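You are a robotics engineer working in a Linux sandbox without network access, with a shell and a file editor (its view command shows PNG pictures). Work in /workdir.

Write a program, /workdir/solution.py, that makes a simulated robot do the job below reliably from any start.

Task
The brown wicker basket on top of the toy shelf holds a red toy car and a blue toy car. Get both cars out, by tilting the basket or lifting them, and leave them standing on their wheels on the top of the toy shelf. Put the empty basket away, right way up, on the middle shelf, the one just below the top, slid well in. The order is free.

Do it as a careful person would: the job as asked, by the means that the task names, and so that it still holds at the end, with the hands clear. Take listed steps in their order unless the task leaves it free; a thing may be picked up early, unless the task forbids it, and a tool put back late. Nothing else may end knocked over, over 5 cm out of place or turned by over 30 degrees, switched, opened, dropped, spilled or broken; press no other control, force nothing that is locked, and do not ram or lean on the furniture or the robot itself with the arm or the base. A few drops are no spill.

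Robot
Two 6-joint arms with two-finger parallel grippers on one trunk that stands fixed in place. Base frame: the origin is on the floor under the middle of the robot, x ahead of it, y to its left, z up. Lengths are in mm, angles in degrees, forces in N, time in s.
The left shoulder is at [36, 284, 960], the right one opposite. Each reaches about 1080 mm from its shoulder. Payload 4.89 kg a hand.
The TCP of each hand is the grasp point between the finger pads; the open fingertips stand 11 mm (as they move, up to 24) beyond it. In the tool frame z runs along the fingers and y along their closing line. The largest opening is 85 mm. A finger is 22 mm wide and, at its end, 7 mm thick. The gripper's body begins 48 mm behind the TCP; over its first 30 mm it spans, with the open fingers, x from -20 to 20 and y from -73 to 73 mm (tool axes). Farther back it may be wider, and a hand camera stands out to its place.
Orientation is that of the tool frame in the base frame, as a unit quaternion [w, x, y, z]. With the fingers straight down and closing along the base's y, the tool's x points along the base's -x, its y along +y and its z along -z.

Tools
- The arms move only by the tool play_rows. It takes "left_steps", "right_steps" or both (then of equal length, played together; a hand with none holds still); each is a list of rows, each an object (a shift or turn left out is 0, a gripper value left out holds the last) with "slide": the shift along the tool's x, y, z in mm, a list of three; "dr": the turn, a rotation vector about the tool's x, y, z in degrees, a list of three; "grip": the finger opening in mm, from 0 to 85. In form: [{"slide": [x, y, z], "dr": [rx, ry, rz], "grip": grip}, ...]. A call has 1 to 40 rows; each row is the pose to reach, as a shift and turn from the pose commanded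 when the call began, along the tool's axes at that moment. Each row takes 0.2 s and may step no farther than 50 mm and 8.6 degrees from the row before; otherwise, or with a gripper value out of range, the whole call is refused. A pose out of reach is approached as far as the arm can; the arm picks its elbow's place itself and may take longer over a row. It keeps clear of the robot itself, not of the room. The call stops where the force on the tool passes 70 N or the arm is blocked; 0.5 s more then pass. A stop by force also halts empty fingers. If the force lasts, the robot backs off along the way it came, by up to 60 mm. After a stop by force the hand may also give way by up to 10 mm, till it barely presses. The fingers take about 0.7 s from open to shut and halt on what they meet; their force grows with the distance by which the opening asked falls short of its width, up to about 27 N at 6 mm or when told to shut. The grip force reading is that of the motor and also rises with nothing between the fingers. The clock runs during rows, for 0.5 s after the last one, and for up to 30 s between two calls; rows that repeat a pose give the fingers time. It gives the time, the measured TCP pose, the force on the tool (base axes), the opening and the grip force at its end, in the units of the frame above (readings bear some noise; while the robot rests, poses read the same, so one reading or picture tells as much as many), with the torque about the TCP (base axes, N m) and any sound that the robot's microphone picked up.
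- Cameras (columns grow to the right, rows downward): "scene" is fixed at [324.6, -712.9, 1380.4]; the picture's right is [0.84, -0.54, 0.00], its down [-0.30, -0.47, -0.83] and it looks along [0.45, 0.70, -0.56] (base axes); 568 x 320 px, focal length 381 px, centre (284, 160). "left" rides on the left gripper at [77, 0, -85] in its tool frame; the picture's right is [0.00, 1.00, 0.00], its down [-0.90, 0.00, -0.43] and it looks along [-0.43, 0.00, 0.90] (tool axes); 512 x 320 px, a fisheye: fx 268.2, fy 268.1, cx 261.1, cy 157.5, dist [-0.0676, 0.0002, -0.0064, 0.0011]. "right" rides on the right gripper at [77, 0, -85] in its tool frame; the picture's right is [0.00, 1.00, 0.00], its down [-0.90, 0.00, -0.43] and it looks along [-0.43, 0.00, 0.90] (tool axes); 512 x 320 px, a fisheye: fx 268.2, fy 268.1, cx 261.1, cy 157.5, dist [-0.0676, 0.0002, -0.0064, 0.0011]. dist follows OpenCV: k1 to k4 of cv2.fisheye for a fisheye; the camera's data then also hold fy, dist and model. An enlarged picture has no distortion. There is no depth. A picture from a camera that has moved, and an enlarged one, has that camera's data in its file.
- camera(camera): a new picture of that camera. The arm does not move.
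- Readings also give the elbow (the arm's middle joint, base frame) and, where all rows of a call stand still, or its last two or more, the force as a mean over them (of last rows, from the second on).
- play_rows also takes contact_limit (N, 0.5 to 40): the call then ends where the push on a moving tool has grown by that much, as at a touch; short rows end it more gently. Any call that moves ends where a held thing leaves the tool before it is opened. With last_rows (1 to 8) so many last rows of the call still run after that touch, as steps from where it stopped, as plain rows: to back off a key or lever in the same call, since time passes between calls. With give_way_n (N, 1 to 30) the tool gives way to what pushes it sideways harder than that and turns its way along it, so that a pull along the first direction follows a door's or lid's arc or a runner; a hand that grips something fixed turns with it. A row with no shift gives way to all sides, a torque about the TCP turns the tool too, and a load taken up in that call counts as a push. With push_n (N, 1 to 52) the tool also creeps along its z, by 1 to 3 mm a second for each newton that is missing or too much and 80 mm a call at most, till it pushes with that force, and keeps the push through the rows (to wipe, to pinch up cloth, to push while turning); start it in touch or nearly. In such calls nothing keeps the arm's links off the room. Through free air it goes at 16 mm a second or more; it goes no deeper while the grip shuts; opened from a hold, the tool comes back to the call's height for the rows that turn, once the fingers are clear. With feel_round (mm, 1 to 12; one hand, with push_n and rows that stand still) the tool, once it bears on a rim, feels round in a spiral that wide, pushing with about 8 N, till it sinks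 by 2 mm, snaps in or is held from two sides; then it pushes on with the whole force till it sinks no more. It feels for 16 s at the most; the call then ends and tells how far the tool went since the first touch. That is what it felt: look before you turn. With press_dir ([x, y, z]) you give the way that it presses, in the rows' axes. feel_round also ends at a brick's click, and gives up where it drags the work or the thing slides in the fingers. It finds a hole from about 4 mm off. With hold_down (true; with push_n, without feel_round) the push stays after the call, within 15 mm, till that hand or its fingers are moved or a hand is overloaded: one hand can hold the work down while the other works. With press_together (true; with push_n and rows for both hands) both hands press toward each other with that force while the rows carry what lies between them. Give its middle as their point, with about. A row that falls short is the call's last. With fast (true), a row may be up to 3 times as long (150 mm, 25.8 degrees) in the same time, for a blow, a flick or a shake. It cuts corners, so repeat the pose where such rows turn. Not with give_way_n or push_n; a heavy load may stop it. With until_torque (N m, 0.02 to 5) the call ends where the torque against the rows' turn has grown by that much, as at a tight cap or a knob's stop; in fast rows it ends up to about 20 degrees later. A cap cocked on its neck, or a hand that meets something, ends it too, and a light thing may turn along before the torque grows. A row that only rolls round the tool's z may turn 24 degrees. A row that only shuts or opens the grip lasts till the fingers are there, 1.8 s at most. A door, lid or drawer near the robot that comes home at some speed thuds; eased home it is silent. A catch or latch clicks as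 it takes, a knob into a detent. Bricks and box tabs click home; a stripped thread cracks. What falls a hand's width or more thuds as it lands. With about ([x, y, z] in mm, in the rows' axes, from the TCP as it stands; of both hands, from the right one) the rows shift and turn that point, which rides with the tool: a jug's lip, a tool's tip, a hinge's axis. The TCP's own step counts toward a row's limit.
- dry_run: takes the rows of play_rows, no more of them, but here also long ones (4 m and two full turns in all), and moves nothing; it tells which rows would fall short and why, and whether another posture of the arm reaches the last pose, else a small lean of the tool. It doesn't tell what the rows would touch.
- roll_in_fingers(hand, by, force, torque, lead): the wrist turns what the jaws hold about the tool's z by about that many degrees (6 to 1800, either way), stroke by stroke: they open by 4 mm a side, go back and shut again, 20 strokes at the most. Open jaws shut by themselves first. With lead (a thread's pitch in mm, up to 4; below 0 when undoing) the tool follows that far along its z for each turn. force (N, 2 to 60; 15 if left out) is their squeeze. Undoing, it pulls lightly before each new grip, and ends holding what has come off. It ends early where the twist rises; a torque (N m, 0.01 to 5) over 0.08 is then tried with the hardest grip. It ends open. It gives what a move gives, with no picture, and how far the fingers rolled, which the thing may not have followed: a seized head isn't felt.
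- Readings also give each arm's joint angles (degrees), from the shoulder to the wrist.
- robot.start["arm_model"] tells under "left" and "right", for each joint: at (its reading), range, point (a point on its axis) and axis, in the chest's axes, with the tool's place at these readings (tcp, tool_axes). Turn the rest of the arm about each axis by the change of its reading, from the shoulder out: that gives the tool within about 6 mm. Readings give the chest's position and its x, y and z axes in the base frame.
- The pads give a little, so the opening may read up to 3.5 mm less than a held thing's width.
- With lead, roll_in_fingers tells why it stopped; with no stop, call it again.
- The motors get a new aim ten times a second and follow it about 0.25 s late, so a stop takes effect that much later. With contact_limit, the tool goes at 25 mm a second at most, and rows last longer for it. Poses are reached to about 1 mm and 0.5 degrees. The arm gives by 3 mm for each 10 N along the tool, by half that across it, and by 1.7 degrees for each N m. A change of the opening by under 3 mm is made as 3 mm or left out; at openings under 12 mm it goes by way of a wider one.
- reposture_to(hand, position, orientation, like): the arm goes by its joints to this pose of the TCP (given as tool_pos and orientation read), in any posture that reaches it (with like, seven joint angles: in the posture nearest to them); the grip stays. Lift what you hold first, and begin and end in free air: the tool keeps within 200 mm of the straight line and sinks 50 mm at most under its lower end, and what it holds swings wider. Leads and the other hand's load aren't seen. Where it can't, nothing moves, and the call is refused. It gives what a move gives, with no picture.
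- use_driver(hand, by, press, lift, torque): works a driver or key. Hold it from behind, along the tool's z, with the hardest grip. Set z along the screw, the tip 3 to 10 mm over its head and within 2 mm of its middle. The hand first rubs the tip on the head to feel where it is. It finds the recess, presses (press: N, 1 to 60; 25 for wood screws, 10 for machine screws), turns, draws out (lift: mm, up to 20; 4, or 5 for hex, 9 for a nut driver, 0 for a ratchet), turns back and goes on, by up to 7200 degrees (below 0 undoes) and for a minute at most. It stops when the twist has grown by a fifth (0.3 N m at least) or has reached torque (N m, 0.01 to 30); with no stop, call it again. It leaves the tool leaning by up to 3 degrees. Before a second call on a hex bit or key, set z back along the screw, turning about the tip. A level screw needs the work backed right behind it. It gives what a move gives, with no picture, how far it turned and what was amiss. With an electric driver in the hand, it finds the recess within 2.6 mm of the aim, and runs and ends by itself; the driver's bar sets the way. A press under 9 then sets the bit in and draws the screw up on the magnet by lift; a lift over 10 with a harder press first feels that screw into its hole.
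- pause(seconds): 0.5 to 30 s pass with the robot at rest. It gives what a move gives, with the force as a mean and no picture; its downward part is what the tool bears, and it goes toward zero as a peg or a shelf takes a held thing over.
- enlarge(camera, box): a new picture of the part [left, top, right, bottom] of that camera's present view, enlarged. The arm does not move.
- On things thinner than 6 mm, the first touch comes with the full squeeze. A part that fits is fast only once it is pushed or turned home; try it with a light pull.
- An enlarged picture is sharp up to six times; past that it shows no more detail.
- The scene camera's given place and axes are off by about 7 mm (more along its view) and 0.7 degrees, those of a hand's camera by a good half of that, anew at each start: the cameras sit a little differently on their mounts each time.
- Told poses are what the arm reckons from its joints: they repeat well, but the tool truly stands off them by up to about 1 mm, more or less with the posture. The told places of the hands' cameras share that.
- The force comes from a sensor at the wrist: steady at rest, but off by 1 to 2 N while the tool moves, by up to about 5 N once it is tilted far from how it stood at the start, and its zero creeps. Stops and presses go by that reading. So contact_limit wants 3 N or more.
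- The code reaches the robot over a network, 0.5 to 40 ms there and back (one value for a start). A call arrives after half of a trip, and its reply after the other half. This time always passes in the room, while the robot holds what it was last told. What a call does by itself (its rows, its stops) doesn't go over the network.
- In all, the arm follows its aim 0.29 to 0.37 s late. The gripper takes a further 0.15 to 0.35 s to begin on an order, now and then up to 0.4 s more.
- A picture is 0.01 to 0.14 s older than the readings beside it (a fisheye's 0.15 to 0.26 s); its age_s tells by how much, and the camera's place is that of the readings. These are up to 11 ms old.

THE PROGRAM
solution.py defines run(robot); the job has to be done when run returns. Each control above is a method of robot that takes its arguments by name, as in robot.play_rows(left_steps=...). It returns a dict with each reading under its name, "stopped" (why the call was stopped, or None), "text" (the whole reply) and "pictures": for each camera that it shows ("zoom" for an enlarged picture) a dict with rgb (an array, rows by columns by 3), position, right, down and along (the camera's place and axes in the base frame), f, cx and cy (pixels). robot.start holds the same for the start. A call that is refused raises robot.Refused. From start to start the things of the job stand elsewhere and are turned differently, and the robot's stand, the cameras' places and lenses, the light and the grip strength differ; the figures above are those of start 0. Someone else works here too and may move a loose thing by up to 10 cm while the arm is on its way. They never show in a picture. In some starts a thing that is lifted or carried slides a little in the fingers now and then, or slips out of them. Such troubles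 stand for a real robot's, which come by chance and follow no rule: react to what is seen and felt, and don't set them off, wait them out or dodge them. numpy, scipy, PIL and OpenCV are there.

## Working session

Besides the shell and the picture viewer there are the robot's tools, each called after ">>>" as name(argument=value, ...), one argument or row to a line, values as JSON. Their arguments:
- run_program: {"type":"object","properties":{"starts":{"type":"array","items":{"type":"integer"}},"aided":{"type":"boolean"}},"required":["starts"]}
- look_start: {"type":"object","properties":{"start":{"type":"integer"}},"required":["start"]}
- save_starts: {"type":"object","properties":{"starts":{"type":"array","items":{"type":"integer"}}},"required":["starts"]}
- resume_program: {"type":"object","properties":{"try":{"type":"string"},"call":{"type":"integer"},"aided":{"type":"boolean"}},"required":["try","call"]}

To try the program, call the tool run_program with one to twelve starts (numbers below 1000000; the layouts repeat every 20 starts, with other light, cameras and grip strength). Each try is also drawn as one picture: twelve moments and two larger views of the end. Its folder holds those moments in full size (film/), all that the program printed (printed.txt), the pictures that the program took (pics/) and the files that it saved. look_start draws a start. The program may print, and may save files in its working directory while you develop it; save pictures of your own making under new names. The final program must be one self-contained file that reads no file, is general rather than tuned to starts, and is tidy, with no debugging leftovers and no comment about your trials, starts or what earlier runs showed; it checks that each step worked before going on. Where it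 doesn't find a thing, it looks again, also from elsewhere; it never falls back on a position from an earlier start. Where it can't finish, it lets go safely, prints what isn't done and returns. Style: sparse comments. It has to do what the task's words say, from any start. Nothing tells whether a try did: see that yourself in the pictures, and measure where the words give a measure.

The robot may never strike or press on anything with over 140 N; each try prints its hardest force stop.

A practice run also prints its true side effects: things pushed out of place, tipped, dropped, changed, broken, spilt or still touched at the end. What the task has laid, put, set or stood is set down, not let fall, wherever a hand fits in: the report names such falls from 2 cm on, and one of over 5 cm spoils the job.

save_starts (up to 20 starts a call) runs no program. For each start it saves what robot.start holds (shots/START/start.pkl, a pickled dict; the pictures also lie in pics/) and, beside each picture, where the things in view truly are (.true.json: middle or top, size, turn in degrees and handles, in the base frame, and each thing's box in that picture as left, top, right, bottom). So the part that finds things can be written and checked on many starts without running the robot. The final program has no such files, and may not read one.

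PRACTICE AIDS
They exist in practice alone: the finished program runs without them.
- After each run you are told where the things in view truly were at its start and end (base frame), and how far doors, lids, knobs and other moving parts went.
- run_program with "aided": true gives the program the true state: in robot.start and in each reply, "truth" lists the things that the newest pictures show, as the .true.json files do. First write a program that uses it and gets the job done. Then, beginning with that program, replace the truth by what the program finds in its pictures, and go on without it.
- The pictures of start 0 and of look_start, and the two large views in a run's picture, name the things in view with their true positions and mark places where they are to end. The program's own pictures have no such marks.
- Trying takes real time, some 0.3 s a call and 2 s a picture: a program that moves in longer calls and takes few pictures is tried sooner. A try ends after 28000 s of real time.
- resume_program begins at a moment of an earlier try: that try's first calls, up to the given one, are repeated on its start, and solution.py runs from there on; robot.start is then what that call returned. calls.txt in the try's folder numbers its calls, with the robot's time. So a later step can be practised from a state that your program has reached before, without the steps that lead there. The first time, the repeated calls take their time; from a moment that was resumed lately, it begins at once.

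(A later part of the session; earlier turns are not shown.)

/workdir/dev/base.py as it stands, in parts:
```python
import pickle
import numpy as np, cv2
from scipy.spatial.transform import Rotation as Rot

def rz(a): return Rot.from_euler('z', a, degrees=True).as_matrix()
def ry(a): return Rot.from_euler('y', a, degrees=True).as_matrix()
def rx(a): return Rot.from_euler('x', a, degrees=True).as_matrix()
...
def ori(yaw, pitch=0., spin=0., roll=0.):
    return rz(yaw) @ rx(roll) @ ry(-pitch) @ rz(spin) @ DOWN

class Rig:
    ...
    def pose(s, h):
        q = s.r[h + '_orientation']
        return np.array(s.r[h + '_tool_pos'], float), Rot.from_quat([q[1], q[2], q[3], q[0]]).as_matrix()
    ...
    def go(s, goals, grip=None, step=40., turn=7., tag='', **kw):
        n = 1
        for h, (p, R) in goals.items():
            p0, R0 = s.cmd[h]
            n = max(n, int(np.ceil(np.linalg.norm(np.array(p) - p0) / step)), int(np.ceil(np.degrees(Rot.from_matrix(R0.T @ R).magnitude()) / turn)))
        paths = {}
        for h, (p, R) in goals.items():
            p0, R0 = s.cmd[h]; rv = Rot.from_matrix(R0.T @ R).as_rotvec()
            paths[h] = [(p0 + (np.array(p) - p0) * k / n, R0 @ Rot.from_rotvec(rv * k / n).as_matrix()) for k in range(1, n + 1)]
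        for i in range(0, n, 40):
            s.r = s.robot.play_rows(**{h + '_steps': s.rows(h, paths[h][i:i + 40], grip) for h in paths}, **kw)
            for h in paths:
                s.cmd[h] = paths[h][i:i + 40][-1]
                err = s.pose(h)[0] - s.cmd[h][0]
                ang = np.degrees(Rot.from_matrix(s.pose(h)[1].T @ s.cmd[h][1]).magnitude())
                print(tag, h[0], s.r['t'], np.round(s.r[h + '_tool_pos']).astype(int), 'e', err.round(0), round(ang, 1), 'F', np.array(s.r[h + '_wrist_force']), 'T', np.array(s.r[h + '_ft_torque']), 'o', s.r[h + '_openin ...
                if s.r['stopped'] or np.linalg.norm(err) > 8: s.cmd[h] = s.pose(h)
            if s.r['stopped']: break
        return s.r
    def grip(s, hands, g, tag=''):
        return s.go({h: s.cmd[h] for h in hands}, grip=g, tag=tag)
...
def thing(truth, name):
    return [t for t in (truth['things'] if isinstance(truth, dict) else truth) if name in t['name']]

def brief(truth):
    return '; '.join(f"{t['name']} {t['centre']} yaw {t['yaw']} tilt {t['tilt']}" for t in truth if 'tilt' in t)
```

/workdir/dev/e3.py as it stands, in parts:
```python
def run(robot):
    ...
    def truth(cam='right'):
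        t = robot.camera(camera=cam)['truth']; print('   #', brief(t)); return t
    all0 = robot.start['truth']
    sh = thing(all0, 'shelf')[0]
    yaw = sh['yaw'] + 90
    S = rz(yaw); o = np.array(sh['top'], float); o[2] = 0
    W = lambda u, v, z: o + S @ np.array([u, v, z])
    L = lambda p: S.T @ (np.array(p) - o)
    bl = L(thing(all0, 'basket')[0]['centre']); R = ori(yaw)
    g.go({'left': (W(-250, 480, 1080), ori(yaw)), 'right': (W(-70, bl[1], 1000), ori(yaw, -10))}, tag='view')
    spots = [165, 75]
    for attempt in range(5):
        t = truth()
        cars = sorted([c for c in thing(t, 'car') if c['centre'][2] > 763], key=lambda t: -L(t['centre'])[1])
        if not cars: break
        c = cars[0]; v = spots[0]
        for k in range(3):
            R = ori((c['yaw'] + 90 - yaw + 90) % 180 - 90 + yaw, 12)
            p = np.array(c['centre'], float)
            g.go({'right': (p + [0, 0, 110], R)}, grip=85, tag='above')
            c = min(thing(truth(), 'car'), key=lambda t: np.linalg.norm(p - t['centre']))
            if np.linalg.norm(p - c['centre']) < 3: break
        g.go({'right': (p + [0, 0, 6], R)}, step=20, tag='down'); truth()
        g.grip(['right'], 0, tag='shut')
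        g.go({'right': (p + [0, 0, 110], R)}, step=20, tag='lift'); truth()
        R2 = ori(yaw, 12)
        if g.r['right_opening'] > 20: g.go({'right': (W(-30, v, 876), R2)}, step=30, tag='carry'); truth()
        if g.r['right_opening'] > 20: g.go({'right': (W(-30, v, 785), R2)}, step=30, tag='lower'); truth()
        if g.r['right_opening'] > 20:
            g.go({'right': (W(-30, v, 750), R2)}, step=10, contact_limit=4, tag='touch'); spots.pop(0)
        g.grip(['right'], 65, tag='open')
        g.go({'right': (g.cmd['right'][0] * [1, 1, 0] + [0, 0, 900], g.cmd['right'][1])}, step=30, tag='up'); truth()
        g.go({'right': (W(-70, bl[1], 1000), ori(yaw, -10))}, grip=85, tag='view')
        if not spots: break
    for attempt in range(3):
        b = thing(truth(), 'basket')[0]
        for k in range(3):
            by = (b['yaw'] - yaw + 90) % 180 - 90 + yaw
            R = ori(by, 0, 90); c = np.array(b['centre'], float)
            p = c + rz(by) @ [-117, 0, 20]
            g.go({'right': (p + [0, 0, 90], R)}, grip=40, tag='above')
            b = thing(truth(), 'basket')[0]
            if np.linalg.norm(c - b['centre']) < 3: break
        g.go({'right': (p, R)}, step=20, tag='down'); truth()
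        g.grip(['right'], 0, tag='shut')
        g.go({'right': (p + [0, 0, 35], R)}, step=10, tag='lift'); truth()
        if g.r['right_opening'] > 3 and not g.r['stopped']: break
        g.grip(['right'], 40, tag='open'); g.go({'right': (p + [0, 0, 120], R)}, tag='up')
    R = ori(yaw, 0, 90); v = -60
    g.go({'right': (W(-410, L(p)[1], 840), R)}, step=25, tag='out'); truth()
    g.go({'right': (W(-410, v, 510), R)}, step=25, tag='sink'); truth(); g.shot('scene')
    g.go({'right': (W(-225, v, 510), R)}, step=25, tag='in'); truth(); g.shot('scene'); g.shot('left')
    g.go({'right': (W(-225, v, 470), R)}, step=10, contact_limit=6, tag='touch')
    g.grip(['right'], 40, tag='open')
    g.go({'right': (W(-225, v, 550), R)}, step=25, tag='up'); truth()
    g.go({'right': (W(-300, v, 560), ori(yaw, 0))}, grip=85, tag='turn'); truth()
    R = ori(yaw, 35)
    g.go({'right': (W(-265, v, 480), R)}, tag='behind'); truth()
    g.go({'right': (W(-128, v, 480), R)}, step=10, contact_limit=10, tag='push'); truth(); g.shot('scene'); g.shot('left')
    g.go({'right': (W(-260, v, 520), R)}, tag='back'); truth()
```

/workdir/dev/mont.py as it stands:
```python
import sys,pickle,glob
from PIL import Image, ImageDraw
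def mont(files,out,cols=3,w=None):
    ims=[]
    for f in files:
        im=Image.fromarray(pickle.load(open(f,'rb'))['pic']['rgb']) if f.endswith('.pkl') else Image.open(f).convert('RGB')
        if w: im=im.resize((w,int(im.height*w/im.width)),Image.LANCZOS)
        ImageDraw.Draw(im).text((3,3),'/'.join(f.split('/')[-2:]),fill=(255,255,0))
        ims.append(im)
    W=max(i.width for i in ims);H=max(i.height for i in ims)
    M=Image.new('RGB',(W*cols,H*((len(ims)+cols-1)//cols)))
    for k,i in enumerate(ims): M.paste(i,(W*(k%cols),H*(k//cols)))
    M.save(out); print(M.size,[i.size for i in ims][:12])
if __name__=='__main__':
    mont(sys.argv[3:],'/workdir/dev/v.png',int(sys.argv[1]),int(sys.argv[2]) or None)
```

```bash
cd /workdir; sed -i "s/for t in truth if 'tilt' in t)/for t in truth if 'tilt' in t and 'clay' not in t['name']).replace('.0', '').replace('toy ', '').replace('apple ', '').replace('letter ', '')/" dev/base.py
f(){ sed -e 's/; modeling clay[^;]*//g' -e 's/\.0\b//g' -e 's/toy //g' -e 's/apple //g' -e 's/; letter block[^;]*//' $1 | cut -c1-210; }
f runs/004_start6/printed.txt | sed -n '36,52p'; echo; f runs/004_start11/printed.txt | sed -n '3,42p'
```

```text
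view r 41.1 [ 654 -276 1001] e [-1.  0.  1.] 0.2 F [0. 0. 0.] T [-0.01 -0.01 -0.01] o 85.2 0 
   # car [695, 115, 760] yaw -90 tilt 0; car [695, 25, 760] yaw -90 tilt 0; basket [720, -276, 785] yaw 0 tilt 0
above r 44.3 [ 602 -276  896] e [-1.  0.  1.] 0.4 F [ 0.1 -0.5  0.3] T [0.08 0.05 0.01] o 40 0.1 
   # car [695, 115, 760] yaw -90 tilt 0; car [695, 25, 760] yaw -90 tilt 0; basket [720, -276, 785] yaw 0 tilt 0
down r 46 [ 602 -276  806] e [-1.  0.  0.] 0.5 F [0.2 0.2 0.5] T [-0.03  0.04  0.01] o 40 0.1 
   # car [695, 115, 760] yaw -90 tilt 0; car [695, 25, 760] yaw -90 tilt 0; basket [720, -276, 785] yaw 0 tilt 0
shut r 47.6 [ 602 -276  806] e [-1.  0.  1.] 0.4 F [0.1 0.5 0.4] T [-0.05  0.03 -0.01] o 6 35.4 
lift r 49.2 [ 602 -277  841] e [-1. -1.  1.] 0.5 F [ 0.4  0.2 -2.3] T [-0.03  0.33 -0.02] o 6 35 
   # car [695, 115, 760] yaw -90 tilt 0; car [695, 25, 760] yaw -90 tilt 0; basket [719, -276, 818] yaw 0 tilt 1
out r 52.1 [ 319 -276  842] e [4. 0. 2.] 0.4 F [0.3 0.3 0.5] T [-0.03  0.1   0.02] o 0 29.3 stopped in row 12 (right hand): the held thing left the tool; the commanded pose is now the measured one
   # car [695, 115, 760] yaw -90 tilt 0; car [695, 25, 760] yaw -90 tilt 0; basket [358, -268, 111] yaw -152 tilt 157
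sink r 55.8 [ 315 -110  510] e [-0. -0.  0.] 0.2 F [0.4 0.1 0.7] T [-0.02  0.07  0.01] o 0 28.6 
   # car [695, 115, 760] yaw -90 tilt 0; car [695, 25, 760] yaw -90 tilt 0; basket [369, -277, 45] yaw -142 tilt 180
in r 58 [ 500 -110  510] e [-0.  0.  0.] 0.2 F [-0.1  0.3  0. ] T [-0.04  0.   -0.02] o 0 29.4 
   # car [695, 115, 760] yaw -90 tilt 0; car [695, 25, 760] yaw -90 tilt 0; basket [369, -277, 45] yaw -142 tilt 180
touch r 60.4 [ 500 -110  470] e [-0.  0.  0.] 0.2 F [0.3 0.4 0.5] T [-0.06  0.08  0.01] o 0 28.8 
open r 61.8 [ 500 -110  470] e [-0.  0.  0.] 0.2 F [0.5 0.3 0.5] T [-0.05  0.11  0.01] o 40 0 

   # car [820, 0, 766] yaw -45 tilt 0; car [905, -85, 766] yaw -45 tilt 0; basket [863, -42, 785] yaw 45 tilt 0
above r 4.1 [820  -1 877] e [-0. -1.  1.] 0.1 F [ 0.6 -0.2  0.2] T [0.04 0.09 0.02] o 85.1 0 
   # car [820, 0, 766] yaw -45 tilt 0; car [905, -85, 766] yaw -45 tilt 0; basket [863, -42, 785] yaw 45 tilt 0
down r 5.9 [820  -1 773] e [ 0. -1.  1.] 0.2 F [ 0.3 -0.6  0.4] T [0.08 0.06 0.03] o 85.1 0.1 
   # car [820, 0, 766] yaw -45 tilt 0; car [905, -85, 766] yaw -45 tilt 0; basket [863, -42, 785] yaw 45 tilt 0
shut r 7.6 [820  -1 772] e [ 0. -1.  0.] 0.2 F [ 0.4 -0.9  0.5] T [0.08 0.07 0.03] o 38.1 34.7 
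lift r 8.9 [820  -1 850] e [ -0.  -1. -26.] 0.2 F [ 0.1  0.  -0.8] T [ 0.04  0.02 -0.01] o 0 28.2 stopped in row 5 (right hand): the held thing left the tool; the commanded pose is now the measured one
   # car [820, 1, 766] yaw -59 tilt 0; car [905, -85, 766] yaw -45 tilt 0; basket [863, -42, 785] yaw 45 tilt 0
open r 10.6 [820  -1 851] e [0. 0. 0.] 0 F [ 0.5  0.3 -0.7] T [-0.01  0.07 -0.01] o 65.6 0.1 
up r 11.6 [820   0 901] e [0. 0. 1.] 0 F [-0.2  0.1 -0.6] T [ 0.01 -0.03 -0.03] o 65.6 0 
   # car [820, 1, 766] yaw -59 tilt 0; car [905, -85, 766] yaw -45 tilt 0; basket [863, -42, 785] yaw 45 tilt 0
view r 13.2 [839 -47 977] e [ -6.  13. -23.] 5.6 F [ 0.4 -0.1  0.2] T [ 0.01  0.05 -0.01] o 85.1 0.1 
   # car [820, 1, 766] yaw -59 tilt 0; car [905, -85, 766] yaw -45 tilt 0; basket [863, -42, 785] yaw 45 tilt 0
above r 14.8 [819   1 876] e [-1.  0.  0.] 0.4 F [0.2 0.  0.7] T [0.01 0.03 0.02] o 85.1 0 
   # car [820, 1, 766] yaw -59 tilt 0; car [905, -85, 766] yaw -45 tilt 0; basket [863, -42, 785] yaw 45 tilt 0
down r 16.6 [819   1 772] e [-1.  0.  0.] 0.3 F [ 0.2 -0.4  0.2] T [0.06 0.05 0.  ] o 85.1 0 
   # car [820, 1, 766] yaw -59 tilt 0; car [905, -85, 766] yaw -45 tilt 0; basket [863, -42, 785] yaw 45 tilt 0
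shut r 19.1 [819   1 772] e [-1.  0. -0.] 0.3 F [ 0.5 -0.2 -0.2] T [0.06 0.07 0.  ] o 38.1 34.7 
lift r 20.9 [819   1 876] e [-1.  0.  0.] 0.3 F [ 0.6 -0.2 -0.2] T [ 0.04  0.11 -0.01] o 38.1 34.9 
   # car [820, 2, 871] yaw -59 tilt 0; car [905, -85, 766] yaw -45 tilt 0; basket [863, -42, 785] yaw 45 tilt 0
carry r 23 [692 148 876] e [-1. -0.  0.] 0.4 F [ 0.1  0.  -0.6] T [ 0.02 -0.01 -0.01] o 38.1 35 
   # car [692, 149, 859] yaw -45 tilt 2; car [905, -85, 766] yaw -45 tilt 0; basket [863, -42, 785] yaw 45 tilt 0
lower r 24.4 [692 148 785] e [-2. -0. -0.] 0.5 F [ 0.1  0.  -0.1] T [0.   0.03 0.  ] o 38.1 34.7 
   # car [692, 149, 768] yaw -45 tilt 2; car [905, -85, 766] yaw -45 tilt 0; basket [863, -42, 785] yaw 45 tilt 0
touch r 25.7 [692 149 778] e [-1.  0. 28.] 0.4 F [ 0.3  0.3 -0.3] T [-0.02  0.03  0.  ] o 38.1 34.8 stopped in row 2 (right hand): the force on the tool changed by as much as was asked; the commanded pose now l
open r 26.9 [692 148 778] e [ 0. -0.  0.] 0 F [-0.3  0.1  0. ] T [ 0.   -0.03  0.  ] o 64.8 0.1 
up r 28.6 [691 148 900] e [-0. -0.  0.] 0 F [0.1 0.  0. ] T [ 0.02  0.01 -0.01] o 64.8 0.1 
   # car [692, 149, 760] yaw -45 tilt 0; car [905, -85, 766] yaw -45 tilt 0; basket [863, -42, 785] yaw 45 tilt 0
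view r 30.7 [819 -28 984] e [-26.  32. -16.] 3.9 F [ 0.1 -0.2  0.7] T [ 0.02  0.02 -0.01] o 84.8 0 
   # car [692, 149, 760] yaw -45 tilt 0; car [905, -85, 766] yaw -45 tilt 0; basket [863, -42, 785] yaw 45 tilt 0
above r 32.3 [904 -85 876] e [-1. -0. -0.] 0.4 F [ 0.3 -0.4 -0.1] T [0.08 0.05 0.01] o 84.8 0 
   # car [692, 149, 760] yaw -45 tilt 0; car [905, -85, 766] yaw -45 tilt 0; basket [863, -42, 785] yaw 45 tilt 0
down r 34.1 [904 -85 772] e [-1. -0. -0.] 0.4 F [0.3 0.2 0.1] T [0.   0.05 0.01] o 84.8 0.1 
   # car [692, 149, 760] yaw -45 tilt 0; car [905, -85, 766] yaw -45 tilt 0; basket [863, -42, 785] yaw 45 tilt 0
shut r 36.4 [904 -85 772] e [-1. -0.  0.] 0.4 F [0.2 0.4 0.1] T [-0.05  0.02  0.  ] o 38.1 34.6 
lift r 38.3 [904 -85 875] e [-1. -0. -1.] 0.4 F [ 0.5  0.3 -1.2] T [0.   0.04 0.  ] o 38.1 34.3 
   # car [692, 149, 760] yaw -45 tilt 0; car [905, -85, 865] yaw -45 tilt 1; basket [863, -42, 785] yaw 45 tilt 0
carry r 40.5 [757  85 875] e [ 1.  0. -1.] 0.4 F [ 0.3 -0.2 -0.3] T [0.04 0.04 0.01] o 38.1 34.5 
   # car [692, 149, 760] yaw -45 tilt 0; car [758, 86, 865] yaw -45 tilt 1; basket [863, -42, 785] yaw 45 tilt 0
lower r 42 [762  86 853] e [ 5.  1. 68.] 3.8 F [-2.   0.3  4.4] T [-0.08 -0.01 -0.05] o 38.1 34.5 stopped in row 4 (right hand): the force on the tool passed its limit at 80 N (the readings are from after the s
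```

```bash
cd /workdir; ls runs/004_start6/film; python3 dev/mont.py 4 400 runs/004_start6/film/0[5-8]*.png runs/004_start11/shot0[0-2].pkl runs/004_start11/shot03.pkl
```

```text
00_0s.png
01_6s.png
02_19s.png
03_25s.png
04_33s.png
05_39s.png
06_52s.png
07_56s.png
08_58s.png
09_63s.png
10_74s.png
11_76s.png
(1600, 500) [(400, 250), (400, 250), (400, 250), (400, 250), (400, 225), (400, 225), (400, 250), (400, 225)]
```

View /workdir/dev/v.png

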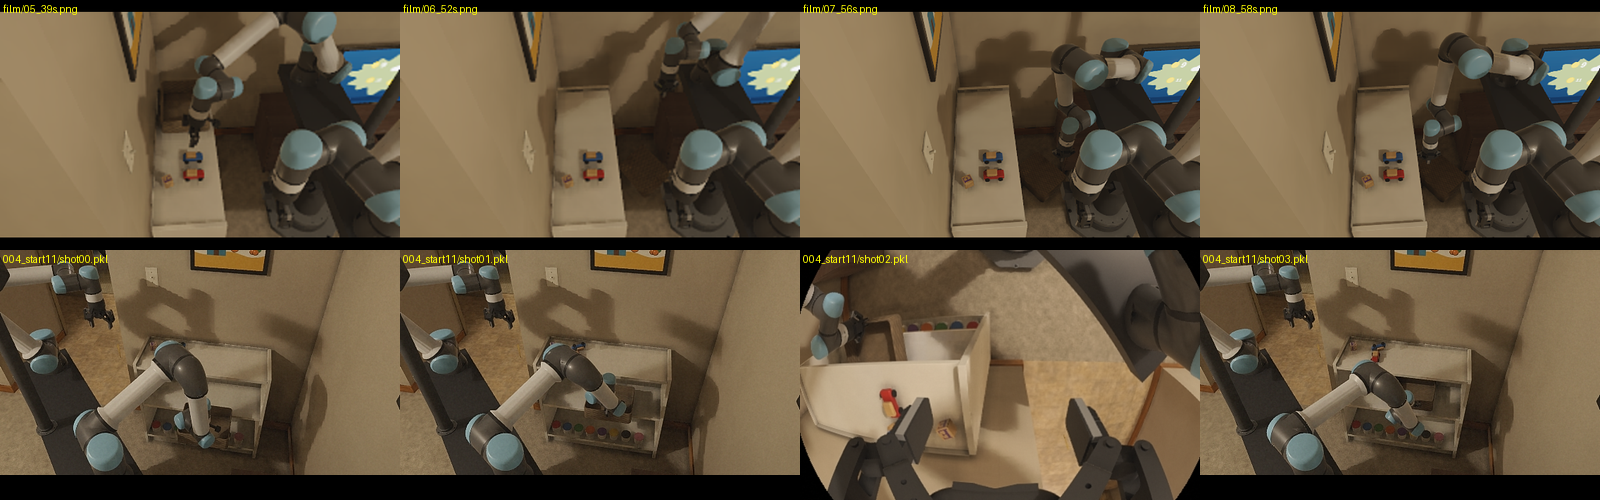

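```bash
cd /workdir; sed -n '38,48p' runs/004_start6/calls.txt; cat > dev/e4.py <<'E'
def run(robot):
    g = Rig(robot)
    p, R = g.cmd['right']
    for k in range(1, 9):
        g.go({'right': (p + [-36 * k, 0, 0], R)}, step=25, tag='out')
        print('   #', brief(thing(robot.camera(camera='right')['truth'], 'basket')))
        if g.r['stopped']: break
E
cat dev/base.py dev/e4.py > solution.py
```

```text
38 44.4 s camera
39 46.0 s play_rows
40 46.0 s camera
41 47.6 s play_rows
42 49.2 s play_rows
43 49.2 s camera
44 52.1 s play_rows
45 52.1 s camera
46 55.8 s play_rows
47 55.8 s camera
48 55.8 s camera
```

>>> resume_program(
  try="004_start6",
  call=43,
  aided=true,
)

```text
start 6: the program ran to its end; ended at 58 s after 16 calls; force stops 0; side effects: apple basket is still touched; picture: runs/005_start6/film.png
truly, at the start (base frame, mm): toy car middle [720.0, -216.0, 766.0], turned -90.0 degrees; toy shelf top shelf top [725.0, -50.0, 740.0], turned -90.0 degrees; toy car middle [720.0, -336.0, 766.0], turned -90.0 degrees; apple basket middle [720.0, -276.0, 785.0], turned 0.0 degrees; family room light switch middle [867.0, 280.0, 1173.0], turned to 25.0 degrees (shut -25.0, open 25.0); letter block middle [806.0, 142.0, 760.0], turned -67.0 degrees
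truly, at the end (base frame, mm): toy car middle [695.0, 115.0, 760.0], turned -90.0 degrees; toy shelf top shelf top [725.0, -50.0, 740.0], turned -90.0 degrees; toy car middle [695.0, 25.0, 760.0], turned -90.0 degrees; apple basket middle [431.0, -275.0, 811.0], turned 0.0 degrees; family room light switch middle [867.0, 280.0, 1173.0], turned to 25.0 degrees (shut -25.0, open 25.0)
truly, parts that move: family room light switch turns from -25 (shut) to 25 (open) degrees: 25 at the start, 25 to 25 on the way, 25 at the end
out r 50.3 [ 567 -276  840] e [ 1.  0. -1.] 0.3 F [ 2.   0.9 -0.7] T [-0.13  0.29  0.  ] o 6.0 29.0 
   # basket [684, -276, 815] yaw 0 tilt 1
out r 51.3 [ 530 -276  841] e [-0.  0. -0.] 0.1 F [ 0.5  0.5 -2. ] T [-0.08  0.37 -0.02] o 6.0 35.0 
   # basket [647, -276, 814] yaw 0 tilt 1
out r 52.4 [ 495 -276  840] e [ 0.  1. -1.] 0.1 F [ 0.8  0.2 -2.3] T [-0.04  0.44 -0.02] o 6.0 35.4 
   # basket [612, -275, 814] yaw 0 tilt 1
out r 53.4 [ 458 -276  840] e [ 0.  0. -1.] 0.1 F [ 0.6  0.3 -2.7] T [-0.04  0.42  0.01] o 6.0 35.0 
   # basket [575, -276, 813] yaw 0 tilt 1
out r 54.5 [ 422 -276  840] e [-0.  1. -1.] 0.1 F [ 0.6  0.2 -2.4] T [-0.03  0.38  0.02] o 6.0 35.7 
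   # basket [539, -276, 813] yaw 0 tilt 1
out r 55.5 [ 386 -276  840] e [-0.  0. -2.] 0.1 F [ 0.6  0.1 -2.4] T [-0.03  0.4   0.  ] o 6.0 35.7 
   # basket [503, -276, 811] yaw 0 tilt 1
out r 56.6 [ 350 -276  840] e [ 0.  1. -1.] 0.1 F [ 0.4  0.5 -2.5] T [-0.07  0.39 -0.01] o 6.0 35.4 
   # basket [467, -275, 811] yaw 0 tilt 1
out r 57.6 [ 314 -275  839] e [ 0.  1. -2.] 0.1 F [ 0.8  0.2 -2.4] T [-0.03  0.42 -0.01] o 6.0 35.1 
   # basket [431, -275, 811] yaw 0 tilt 1
```

```bash
cd /workdir; python3 - <<'E'
s=open('dev/base.py').read()
s=s.replace("import pickle\n","import pickle\n_f = open('log.txt', 'w')\ndef print(*a):\n    _f.write(' '.join(map(str, a)) + '\\n'); _f.flush()\n")
s=s.replace("s.r['stopped'] or '')","(s.r['stopped'] or '')[:70])")
open('dev/base.py','w').write(s)
s=open('dev/e3.py').read()
s=s.replace("spots = [165, 75]","spots = [bl[1] + 145 + 170, bl[1] + 145 + 90]")
s=s.replace("[-117, 0, 20]","[-117, 0, 7]").replace("p + [0, 0, 90]","p + [0, 0, 100]")
s=s.replace("p + [0, 0, 6]","p + [0, 0, 4]")
i=s.index("    R = ori(yaw, 0, 90); v = -60")
s=s[:i]+'''    R = ori(yaw, 0, 90); v = -60
    for tag, q in (('out', W(-270, L(p)[1], 830)), ('out', W(-410, L(p)[1], 830)), ('sink', W(-410, v, 670)), ('sink', W(-410, v, 505)), ('in', W(-225, v, 505))):
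        g.go({'right': (q, R)}, step=25, tag=tag); truth()
        if g.r['stopped']: return
    g.go({'right': (W(-225, v, 460), R)}, step=10, contact_limit=6, tag='touch')
    g.grip(['right'], 40, tag='open')
    g.go({'right': (W(-225, v, 550), R)}, step=25, tag='up'); truth()
'''
s=s.replace("t = robot.camera(camera=cam)['truth']; print('   #', brief(t)); return t",
"""t = robot.camera(camera=cam)['truth']; print('   #', brief(t))
        if 2 < g.r['right_opening'] < 55 and g.r['right_gripper_force'] > 5:
            h = min(thing(t, 'car' if g.r['right_opening'] > 15 else 'basket'), key=lambda c: np.linalg.norm(g.pose('right')[0] - c['centre']))
            print('   HELD', h['name'], 'dz', round(h['centre'][2] - g.pose('right')[0][2]), 'tilt', h['tilt'], 'gf', g.r['right_gripper_force'])
        return t""")
open('dev/e5.py','w').write(s)
E
cat dev/base.py dev/e5.py > solution.py
```

```text
(no output)
```

>>> run_program(
  starts=[6,21,22,23,24,25,27,28,29,30],
  aided=true,
)

```text
start 6: the program ran to its end; ended at 76 s after 71 calls; force stops 0; side effects: none; picture: runs/006_start6/film.png
truly, at the start (base frame, mm): toy car middle [720.0, -216.0, 766.0], turned -90.0 degrees; toy shelf top shelf top [725.0, -50.0, 740.0], turned -90.0 degrees; toy car middle [720.0, -336.0, 766.0], turned -90.0 degrees; apple basket middle [720.0, -276.0, 785.0], turned 0.0 degrees; family room light switch middle [867.0, 280.0, 1173.0], turned to 25.0 degrees (shut -25.0, open 25.0); letter block middle [806.0, 142.0, 760.0], turned -67.0 degrees
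truly, at the end (base frame, mm): toy car middle [717.0, 50.0, 760.0], turned -57.0 degrees; toy shelf top shelf top [725.0, -50.0, 740.0], turned -90.0 degrees; toy car middle [694.0, -43.0, 760.0], turned -88.0 degrees; apple basket middle [619.0, -109.0, 465.0], turned 0.0 degrees; toy shelf second shelf top [725.0, -50.0, 420.0], turned -90.0 degrees; family room light switch middle [867.0, 280.0, 1173.0], turned to 25.0 degrees (shut -25.0, open 25.0); modeling clay tub middle [632.0, -59.0, 129.0], turned -91.0 degrees; modeling clay tub middle [637.0, -143.0, 129.0], turned -89.0 degrees; letter block middle [806.0, 142.0, 760.0], turned -67.0 degrees
truly, parts that move: family room light switch turns from -25 (shut) to 25 (open) degrees: 25 at the start, 25 to 25 on the way, 25 at the end

start 21: the program ran to its end; ended at 64 s after 57 calls; force stops 0; side effects: none; picture: runs/006_start21/film.png
truly, at the start (base frame, mm): toy car middle [752.0, -68.0, 766.0], turned -45.0 degrees; toy shelf top shelf top [760.0, -17.0, 740.0], turned -45.0 degrees; toy car middle [837.0, -152.0, 766.0], turned -45.0 degrees; apple basket middle [795.0, -110.0, 785.0], turned 45.0 degrees; toy shelf second shelf top [760.0, -17.0, 420.0], turned -45.0 degrees; letter block middle [559.0, 246.0, 760.0], turned -22.0 degrees
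truly, at the end (base frame, mm): toy car middle [578.0, 124.0, 760.0], turned -46.0 degrees; toy shelf top shelf top [760.0, -17.0, 740.0], turned -45.0 degrees; toy car middle [756.0, -167.0, 446.0], turned -43.0 degrees; apple basket middle [726.0, -135.0, 465.0], turned 45.0 degrees; toy shelf second shelf top [760.0, -17.0, 420.0], turned -45.0 degrees; modeling clay tub middle [700.0, -90.0, 129.0], turned -46.0 degrees; modeling clay tub middle [764.0, -145.0, 129.0], turned -44.0 degrees

start 22: the program ran to its end; ended at 61 s after 57 calls; force stops 0; side effects: none; picture: runs/006_start22/film.png
truly, at the start (base frame, mm): toy car middle [691.0, -30.0, 766.0], turned -90.0 degrees; toy shelf top shelf top [725.0, 0.0, 740.0], turned -90.0 degrees; toy car middle [691.0, -150.0, 766.0], turned -90.0 degrees; apple basket middle [691.0, -90.0, 785.0], turned 0.0 degrees; toy shelf second shelf top [725.0, 0.0, 420.0], turned -90.0 degrees
truly, at the end (base frame, mm): toy car middle [695.0, 225.0, 760.0], turned -90.0 degrees; toy shelf top shelf top [725.0, 0.0, 740.0], turned -90.0 degrees; toy car middle [694.0, 146.0, 760.0], turned -90.0 degrees; apple basket middle [619.0, -58.0, 465.0], turned 0.0 degrees; toy shelf second shelf top [725.0, 0.0, 420.0], turned -90.0 degrees; modeling clay tub middle [632.0, -9.0, 129.0], turned -91.0 degrees; modeling clay tub middle [637.0, -93.0, 129.0], turned -89.0 degrees

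start 23: the program ran to its end; ended at 65 s after 57 calls; force stops 0; side effects: none; picture: runs/006_start23/film.png
truly, at the start (base frame, mm): toy car middle [720.0, -166.0, 766.0], turned -90.0 degrees; toy shelf top shelf top [725.0, -100.0, 740.0], turned -90.0 degrees; toy car middle [720.0, -286.0, 766.0], turned -90.0 degrees; apple basket middle [720.0, -226.0, 785.0], turned 0.0 degrees; toy shelf second shelf top [725.0, -100.0, 420.0], turned -90.0 degrees; letter block middle [806.0, 192.0, 760.0], turned -67.0 degrees
truly, at the end (base frame, mm): toy car middle [695.0, 90.0, 760.0], turned -90.0 degrees; toy shelf top shelf top [725.0, -100.0, 740.0], turned -90.0 degrees; toy car middle [695.0, 9.0, 760.0], turned -90.0 degrees; apple basket middle [618.0, -159.0, 465.0], turned 0.0 degrees; toy shelf second shelf top [725.0, -100.0, 420.0], turned -90.0 degrees; modeling clay tub middle [632.0, -109.0, 129.0], turned -91.0 degrees; modeling clay tub middle [637.0, -193.0, 129.0], turned -89.0 degrees

start 24: the program ran to its end; ended at 75 s after 69 calls; force stops 0; side effects: none; picture: runs/006_start24/film.png
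truly, at the start (base frame, mm): toy car middle [720.0, -174.0, 766.0], turned -90.0 degrees; toy shelf top shelf top [725.0, 0.0, 740.0], turned -90.0 degrees; toy car middle [720.0, -294.0, 766.0], turned -90.0 degrees; apple basket middle [720.0, -234.0, 785.0], turned 0.0 degrees; toy shelf second shelf top [725.0, 0.0, 420.0], turned -90.0 degrees; family room light switch middle [867.0, 330.0, 1173.0], turned to 25.0 degrees (shut -25.0, open 25.0); letter block middle [806.0, 183.0, 760.0], turned -67.0 degrees
truly, at the end (base frame, mm): toy car middle [696.0, 80.0, 760.0], turned -91.0 degrees; toy shelf top shelf top [725.0, 0.0, 740.0], turned -90.0 degrees; toy car middle [694.0, 1.0, 760.0], turned -90.0 degrees; apple basket middle [615.0, -60.0, 465.0], turned 0.0 degrees; toy shelf second shelf top [725.0, 0.0, 420.0], turned -90.0 degrees; family room light switch middle [867.0, 330.0, 1173.0], turned to 25.0 degrees (shut -25.0, open 25.0); modeling clay tub middle [637.0, -93.0, 129.0], turned -89.0 degrees; modeling clay tub middle [632.0, -9.0, 129.0], turned -91.0 degrees; letter block middle [806.0, 183.0, 760.0], turned -67.0 degrees
truly, parts that move: family room light switch turns from -25 (shut) to 25 (open) degrees: 25 at the start, 25 to 25 on the way, 25 at the end

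start 25: the program ran to its end; ended at 80 s after 71 calls; force stops 0; side effects: none; picture: runs/006_start25/film.png
truly, at the start (base frame, mm): toy car middle [720.0, -156.0, 766.0], turned -90.0 degrees; toy shelf top shelf top [725.0, -50.0, 740.0], turned -90.0 degrees; toy car middle [720.0, -276.0, 766.0], turned -90.0 degrees; apple basket middle [720.0, -216.0, 785.0], turned 0.0 degrees; family room light switch middle [867.0, 280.0, 1173.0], turned to 25.0 degrees (shut -25.0, open 25.0); letter block middle [806.0, 202.0, 760.0], turned -67.0 degrees
truly, at the end (base frame, mm): toy car middle [696.0, 98.0, 760.0], turned -90.0 degrees; toy shelf top shelf top [725.0, -50.0, 740.0], turned -90.0 degrees; toy car middle [695.0, 19.0, 760.0], turned 90.0 degrees; apple basket middle [618.0, -110.0, 465.0], turned 0.0 degrees; toy shelf second shelf top [725.0, -50.0, 420.0], turned -90.0 degrees; family room light switch middle [867.0, 280.0, 1173.0], turned to 25.0 degrees (shut -25.0, open 25.0); modeling clay tub middle [632.0, -59.0, 129.0], turned -91.0 degrees; modeling clay tub middle [637.0, -143.0, 129.0], turned -89.0 degrees
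truly, parts that move: family room light switch turns from -25 (shut) to 25 (open) degrees: 25 at the start, 25 to 25 on the way, 25 at the end

start 27: the program ran to its end; ended at 73 s after 69 calls; force stops 0; side effects: none; picture: runs/006_start27/film.png
truly, at the start (base frame, mm): toy car middle [720.0, -169.0, 766.0], turned -90.0 degrees; toy shelf top shelf top [725.0, -50.0, 740.0], turned -90.0 degrees; toy car middle [720.0, -289.0, 766.0], turned -90.0 degrees; apple basket middle [720.0, -229.0, 785.0], turned 0.0 degrees; family room light switch middle [867.0, 280.0, 1173.0], turned to 25.0 degrees (shut -25.0, open 25.0); letter block middle [806.0, 189.0, 760.0], turned -67.0 degrees
truly, at the end (base frame, mm): toy car middle [694.0, 86.0, 760.0], turned -90.0 degrees; toy shelf top shelf top [725.0, -50.0, 740.0], turned -90.0 degrees; toy car middle [694.0, 7.0, 760.0], turned -89.0 degrees; apple basket middle [617.0, -110.0, 465.0], turned 0.0 degrees; toy shelf second shelf top [725.0, -50.0, 420.0], turned -90.0 degrees; family room light switch middle [867.0, 280.0, 1173.0], turned to 25.0 degrees (shut -25.0, open 25.0)
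truly, parts that move: family room light switch turns from -25 (shut) to 25 (open) degrees: 25 at the start, 25 to 25 on the way, 25 at the end

start 28: the program ran to its end; ended at 65 s after 57 calls; force stops 0; side effects: none; picture: runs/006_start28/film.png
truly, at the start (base frame, mm): toy car middle [720.0, -159.0, 766.0], turned -90.0 degrees; toy shelf top shelf top [725.0, -50.0, 740.0], turned -90.0 degrees; toy car middle [720.0, -279.0, 766.0], turned -90.0 degrees; apple basket middle [720.0, -219.0, 785.0], turned 0.0 degrees; family room light switch middle [867.0, 280.0, 1173.0], turned to 25.0 degrees (shut -25.0, open 25.0); letter block middle [806.0, 199.0, 760.0], turned -67.0 degrees
truly, at the end (base frame, mm): toy car middle [696.0, 95.0, 760.0], turned -90.0 degrees; toy shelf top shelf top [725.0, -50.0, 740.0], turned -90.0 degrees; toy car middle [695.0, 16.0, 760.0], turned -90.0 degrees; apple basket middle [616.0, -110.0, 465.0], turned 0.0 degrees; toy shelf second shelf top [725.0, -50.0, 420.0], turned -90.0 degrees; family room light switch middle [867.0, 280.0, 1173.0], turned to 25.0 degrees (shut -25.0, open 25.0)
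truly, parts that move: family room light switch turns from -25 (shut) to 25 (open) degrees: 25 at the start, 25 to 25 on the way, 25 at the end

start 29: the program ran to its end; ended at 63 s after 57 calls; force stops 0; side effects: none; picture: runs/006_start29/film.png
truly, at the start (base frame, mm): toy car middle [720.0, -145.0, 766.0], turned -90.0 degrees; toy shelf top shelf top [725.0, -50.0, 740.0], turned -90.0 degrees; toy car middle [720.0, -265.0, 766.0], turned -90.0 degrees; apple basket middle [720.0, -205.0, 785.0], turned 0.0 degrees; letter block middle [806.0, 213.0, 760.0], turned -67.0 degrees
truly, at the end (base frame, mm): toy car middle [694.0, 111.0, 760.0], turned -90.0 degrees; toy shelf top shelf top [725.0, -50.0, 740.0], turned -90.0 degrees; toy car middle [695.0, 31.0, 760.0], turned -90.0 degrees; apple basket middle [617.0, -109.0, 465.0], turned 0.0 degrees; toy shelf second shelf top [725.0, -50.0, 420.0], turned -90.0 degrees

start 30: the program ran to its end; ended at 68 s after 57 calls; force stops 0; side effects: none; picture: runs/006_start30/film.png
truly, at the start (base frame, mm): toy car middle [720.0, -198.0, 766.0], turned -90.0 degrees; toy shelf top shelf top [725.0, -50.0, 740.0], turned -90.0 degrees; toy car middle [720.0, -318.0, 766.0], turned -90.0 degrees; apple basket middle [720.0, -258.0, 785.0], turned 0.0 degrees; letter block middle [806.0, 160.0, 760.0], turned -67.0 degrees
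truly, at the end (base frame, mm): toy car middle [695.0, 59.0, 760.0], turned -91.0 degrees; toy shelf top shelf top [725.0, -50.0, 740.0], turned -90.0 degrees; toy car middle [632.0, -156.0, 446.0], turned -98.0 degrees; apple basket middle [617.0, -110.0, 465.0], turned 0.0 degrees; toy shelf second shelf top [725.0, -50.0, 420.0], turned -90.0 degrees; modeling clay tub middle [632.0, -59.0, 129.0], turned -91.0 degrees
```

```bash
cd /workdir; for d in runs/006_*; do echo "== $d"; python3 - $d <<'E'
import sys,re
out=[];tag=''
for l in open(sys.argv[1]+'/log.txt'):
    w=l.split()
    if w[0]=='HELD': out.append(f"{tag}:{w[w.index('dz')+1]}/{w[w.index('tilt')+1]}")
    elif w[0]!='#':
        tag=w[0]
        if tag=='shut': out.append('\n  shut(%s,%s)'%(w[w.index('o')+1],w[w.index('o')+2]))
        if 'stopped' in l and 'changed' not in l: out.append('['+tag+' '+l[l.index('stopped')+11:].strip()[:45]+']')
print(' '.join(out)[1:])
E
done; grep -A1 'left the tool' runs/006_*/log.txt | cut -c1-260;  grep -B1 -A3 '^above' runs/006_start21/log.txt | grep '#' | cut -c1-200 | uniq | head
```

```text
== runs/006_start21
  shut(38.1,32.8) lift:-5/0 carry:-4/0 lower:-4/0 
  shut(35.2,9.4) [shut row 1 (right hand): the held thing left the t] [lift row 3 (right hand): the held thing left the t] lift:-46/0 carry:-116/0 lower:-25/0 
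  shut(5.9,32.1) lift:-7/1 out:-6/0 out:-7/0 sink:-7/0 sink:-6/0 in:-6/0
== runs/006_start22
  shut(38.1,35.3) lift:-4/0 carry:-4/0 lower:-4/0 
  shut(38.1,35.6) lift:-4/0 carry:-4/0 lower:-4/0 
  shut(5.9,34.9) lift:-6/1 out:-7/1 out:-7/1 sink:-7/1 sink:-7/1 in:-7/1
== runs/006_start23
  shut(38.0,38.4) lift:-5/0 carry:-5/0 lower:-5/0 
  shut(38.0,38.8) lift:-4/0 carry:-5/0 lower:-4/0 
  shut(6.1,37.4) lift:-8/1 out:-8/1 out:-9/1 sink:-8/0 sink:-8/0 in:-7/1
== runs/006_start24
  shut(38.1,29.2) [lift row 5 (right hand): the held thing left the t] 
  shut(38.1,28.7) lift:-5/0 carry:-10/2 lower:-15/2 
  shut(38.1,29.0) lift:-6/0 carry:-6/0 lower:-5/0 
  shut(5.9,28.2) lift:-9/1 out:-8/1 out:-8/1 sink:-9/1 sink:-8/1 in:-13/1
== runs/006_start25
  shut(38.1,38.5) lift:-5/0 carry:-4/0 lower:-5/0 
  shut(38.1,38.2) [lift row 6 (right hand): the held thing left the t] 
  shut(38.1,38.8) lift:-6/3 carry:-6/3 lower:-7/3 
  shut(6.1,38.4) lift:-8/0 out:-8/0 out:-8/0 sink:-9/0 sink:-8/0 in:-8/1
== runs/006_start27
  shut(38.1,42.7) lift:-4/0 carry:-9/4 lower:-8/4 
  shut(0.0,23.6) 
  shut(38.1,42.6) lift:-4/0 carry:-5/0 lower:-5/0 
  shut(5.9,42.4) lift:-9/1 out:-9/1 out:-9/1 sink:-9/1 sink:-9/1 in:-14/1
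== runs/006_start28
  shut(38.1,33.7) lift:-4/0 carry:-5/0 lower:-4/0 
  shut(38.1,34.7) lift:-5/0 carry:-5/0 lower:-5/0 
  shut(5.9,32.7) lift:-10/1 out:-8/1 out:-8/1 sink:-9/1 sink:-8/1 in:-9/1
== runs/006_start29
  shut(37.9,22.5) lift:-5/0 carry:-4/0 lower:-4/0 
  shut(37.9,23.1) lift:-5/0 carry:-5/0 lower:-5/0 
  shut(6.0,22.7) lift:-8/1 out:-7/1 out:-7/1 sink:-8/1 sink:-7/1 in:-7/1
== runs/006_start30
  shut(38.1,24.9) lift:-4/0 carry:-5/0 lower:-4/0 
  shut(35.3,2.4) 
  shut(5.9,24.8) lift:-8/1 out:-8/1 out:-8/1 sink:-8/1 sink:-8/1 in:-8/1
== runs/006_start6
  shut(38.1,35.7) lift:-5/1 [carry row 9 (right hand): the held thing left the t] 
  shut(38.1,36.0) lift:-5/0 carry:-10/4 lower:-8/11 
  shut(40.0,35.4) lift:-4/28 carry:-5/28 lower:-4/28 
  shut(6.0,35.1) lift:-7/0 out:-8/0 out:-8/0 sink:-10/1 sink:-10/0 in:-10/0
runs/006_start21/log.txt:shut r 27.6 [ 838 -150  772] e [  0.  -2. -12.] 0.8 F [-0.4 -0.4  1.4] T [-0.02 -0.16  0.01] o 35.2 9.4 stopped in row 1 (right hand): the held thing left the tool; the comma
runs/006_start21/log.txt:lift r 28.5 [ 838 -151  812] e [  1.   1. -64.] 0.3 F [-0.3  0.9 -0.6] T [-0.12 -0.05 -0.03] o 35.2 6.5 stopped in row 3 (right hand): the held thing left the tool; the comma
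runs/006_start21/log.txt-   # car [581, 120, 760] yaw -45 tilt 0; car [824, -142, 766] yaw -43 tilt 0; basket [795, -110, 785] yaw 45 tilt 0
--
runs/006_start24/log.txt:lift r 9.3 [ 720 -174  845] e [  0.  -0. -31.] 0.1 F [ 0.3  0.6 -1. ] T [-0.09  0.03 -0.04] o 0.0 20.4 stopped in row 5 (right hand): the held thing left the tool; the comma
runs/006_start24/log.txt-   # car [714, -175, 766] yaw -91 tilt 0; car [720, -295, 766] yaw -90 tilt 0; basket [720, -235, 785] yaw 0 tilt 0; block [806, 183, 760] yaw -67 tilt 0
--
runs/006_start25/log.txt:lift r 28.8 [ 720 -274  876] e [-0.  0.  0.] 0.3 F [ 1.  -0.6 -1.2] T [ 0.08  0.11 -0.01] o 24.0 2.0 stopped in row 6 (right hand): the held thing left the tool; the comma
runs/006_start25/log.txt-   # car [696, 98, 760] yaw -90 tilt 0; car [756, -303, 767] yaw 6 tilt 2; basket [720, -214, 785] yaw 0 tilt 0
--
runs/006_start6/log.txt:carry r 12.4 [695  39 876] e [-0. -0. -0.] 0.4 F [ 0.4  0.9 -0.4] T [-0.13  0.09 -0.03] o 16.8 1.4 stopped in row 9 (right hand): the held thing left the tool; the comma
runs/006_start6/log.txt-   # car [718, 50, 763] yaw -60 tilt 5; car [720, -336, 766] yaw -90 tilt 0; basket [720, -276, 785] yaw 0 tilt 0; block [806, 142, 760] yaw -67 tilt 0
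   # car [752, -68, 766] yaw -45 tilt 0; car [837, -152, 766] yaw -45 tilt 0; basket [795, -110, 785] yaw 45 tilt 0
   # car [752, -68, 766] yaw -45 tilt 0; car [837, -152, 766] yaw -45 tilt 0; basket [795, -110, 785] yaw 45 tilt 0; block [559, 246, 760] yaw -22 tilt 0
   # car [581, 120, 760] yaw -45 tilt 0; car [837, -152, 766] yaw -45 tilt 0; basket [795, -110, 785] yaw 45 tilt 0
   # car [581, 120, 760] yaw -45 tilt 0; car [820, -131, 766] yaw -53 tilt 0; basket [795, -110, 785] yaw 45 tilt 0
   # car [578, 124, 760] yaw -46 tilt 0; car [824, -142, 766] yaw -43 tilt 0; basket [795, -110, 785] yaw 45 tilt 0
```

```bash
cd /workdir; sed -n '22,33p' runs/006_start21/log.txt | cut -c1-200; echo; sed -n '22,33p' runs/006_start30/log.txt | cut -c1-200; echo;  sed -n '22,33p' runs/006_start27/log.txt | cut -c1-200
```

```text
view r 21.8 [ 775 -130 1000] e [ 0.  1. -0.] 0.5 F [0.4 0.2 1.2] T [-0.04  0.05 -0.02] o 84.7 0.0 
   # car [581, 120, 760] yaw -45 tilt 0; car [837, -152, 766] yaw -45 tilt 0; basket [795, -110, 785] yaw 45 tilt 0
above r 23.3 [ 838 -150  876] e [1. 2. 0.] 0.3 F [-0.1  1.   1. ] T [-0.16 -0.02 -0.01] o 84.7 0.0 
   # car [581, 120, 760] yaw -45 tilt 0; car [837, -152, 766] yaw -45 tilt 0; basket [795, -110, 785] yaw 45 tilt 0
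down r 25.2 [ 838 -148  784] e [ 1.  4. 14.] 0.8 F [-4.8  5.6 28.3] T [0.06 0.44 0.01] o 80.7 0.0 
   # car [581, 120, 760] yaw -45 tilt 0; car [820, -131, 766] yaw -53 tilt 0; basket [795, -110, 785] yaw 45 tilt 0
shut r 27.6 [ 838 -150  772] e [  0.  -2. -12.] 0.8 F [-0.4 -0.4  1.4] T [-0.02 -0.16  0.01] o 35.2 9.4 stopped in row 1 (right hand): the held thing left the tool; the comma
lift r 28.5 [ 838 -151  812] e [  1.   1. -64.] 0.3 F [-0.3  0.9 -0.6] T [-0.12 -0.05 -0.03] o 35.2 6.5 stopped in row 3 (right hand): the held thing left the tool; the comma
   # car [581, 120, 760] yaw -45 tilt 0; car [824, -142, 766] yaw -43 tilt 0; basket [795, -110, 785] yaw 45 tilt 0
   HELD toy car dz -46 tilt 0 gf 6.5
carry r 31.4 [636  64 876] e [-0. -0.  0.] 0.3 F [-0.9 -0.1 -0.4] T [ 0.02 -0.15  0.  ] o 35.2 6.1 
   # car [581, 120, 760] yaw -45 tilt 0; car [824, -142, 766] yaw -43 tilt 0; basket [795, -110, 785] yaw 45 tilt 0; block [559, 246, 760] yaw -22 tilt 0

view r 22.5 [ 655 -258 1001] e [-0. -0.  1.] 0.4 F [-0.8  0.4  0.3] T [-0.04 -0.13  0.01] o 84.9 0.1 
   # car [695, 57, 760] yaw -90 tilt 0; car [720, -320, 766] yaw -90 tilt 0; basket [720, -261, 785] yaw 0 tilt 0
above r 24.0 [ 720 -319  876] e [0. 1. 0.] 0.3 F [-0.2  0.5  1.2] T [-0.12  0.01  0.01] o 84.9 0.1 
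   # car [695, 57, 760] yaw -90 tilt 0; car [720, -320, 766] yaw -90 tilt 0; basket [720, -261, 785] yaw 0 tilt 0
down r 25.9 [ 723 -320  786] e [ 3.  0. 16.] 2.3 F [ 0.7 -1.9 30.6] T [ 0.99  0.05 -0.06] o 81.5 0.1 
   # car [695, 57, 760] yaw -90 tilt 0; car [735, -274, 775] yaw -90 tilt 30; basket [720, -261, 785] yaw 0 tilt 0
shut r 31.5 [ 721 -320  772] e [ -2.   0. -14.] 2.1 F [-1.1  1.3  6.6] T [-0.11 -0.12  0.02] o 35.3 2.4 
lift r 33.3 [ 720 -320  874] e [ 0.  0. -2.] 0.3 F [-0.6  0.8  0.5] T [-0.13 -0.06 -0.01] o 34.7 3.4 
   # car [695, 57, 760] yaw -90 tilt 0; car [736, -306, 766] yaw -98 tilt 0; basket [720, -261, 785] yaw 0 tilt 0
carry r 36.0 [695 -23 873] e [-0.  0. -3.] 0.3 F [-0.2  0.8  0.7] T [-0.14 -0.04 -0.02] o 34.7 3.6 
   # car [695, 57, 760] yaw -90 tilt 0; car [736, -306, 766] yaw -98 tilt 0; basket [720, -261, 785] yaw 0 tilt 0; block [806, 160, 760] yaw -67 tilt 0
lower r 37.5 [694 -23 782] e [-1.  0. -3.] 0.3 F [0.3 0.9 0.5] T [-0.13  0.08 -0.01] o 34.7 3.0 

view r 20.7 [ 656 -228 1001] e [0. 1. 1.] 0.3 F [ 0.7 -0.3 -0.1] T [ 0.03  0.11 -0.03] o 85.1 0.0 
   # car [694, 86, 760] yaw -90 tilt 0; car [720, -287, 766] yaw -90 tilt 0; basket [720, -227, 785] yaw 0 tilt 0
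above r 22.1 [ 722 -286  878] e [2. 0. 2.] 0.2 F [-0.3  0.9  0. ] T [-0.12 -0.05 -0.01] o 85.1 0.1 
   # car [694, 86, 760] yaw -90 tilt 0; car [720, -287, 766] yaw -90 tilt 0; basket [720, -227, 785] yaw 0 tilt 0
down r 24.0 [ 722 -286  771] e [2. 1. 1.] 0.1 F [-0.4  0.3  1.9] T [0.03 0.01 0.03] o 85.1 0.1 
   # car [694, 86, 760] yaw -90 tilt 0; car [742, -212, 766] yaw -97 tilt 0; basket [720, -227, 785] yaw 0 tilt 0
shut r 26.4 [ 722 -287  771] e [ 2. -0.  1.] 0.2 F [ 0.2  0.8 -0.3] T [-0.1   0.03 -0.01] o 0.0 23.6 
lift r 28.2 [ 722 -287  877] e [2. 0. 1.] 0.2 F [ 0.1  0.4 -0.7] T [-0.04 -0.01 -0.01] o 0.0 22.6 
   # car [694, 86, 760] yaw -90 tilt 0; car [741, -226, 766] yaw -99 tilt 0; basket [721, -237, 785] yaw 0 tilt 0
open r 29.7 [ 722 -287  877] e [2. 0. 1.] 0.2 F [ 0.2  0.1 -0.7] T [0.   0.01 0.  ] o 64.8 0.0 
up r 30.5 [ 721 -287  901] e [1. 0. 1.] 0.2 F [ 0.2  0.5 -0.5] T [-0.06  0.03 -0.01] o 64.8 0.0 
   # car [694, 86, 760] yaw -90 tilt 0; car [741, -226, 766] yaw -99 tilt 0; basket [721, -237, 785] yaw 0 tilt 0
```

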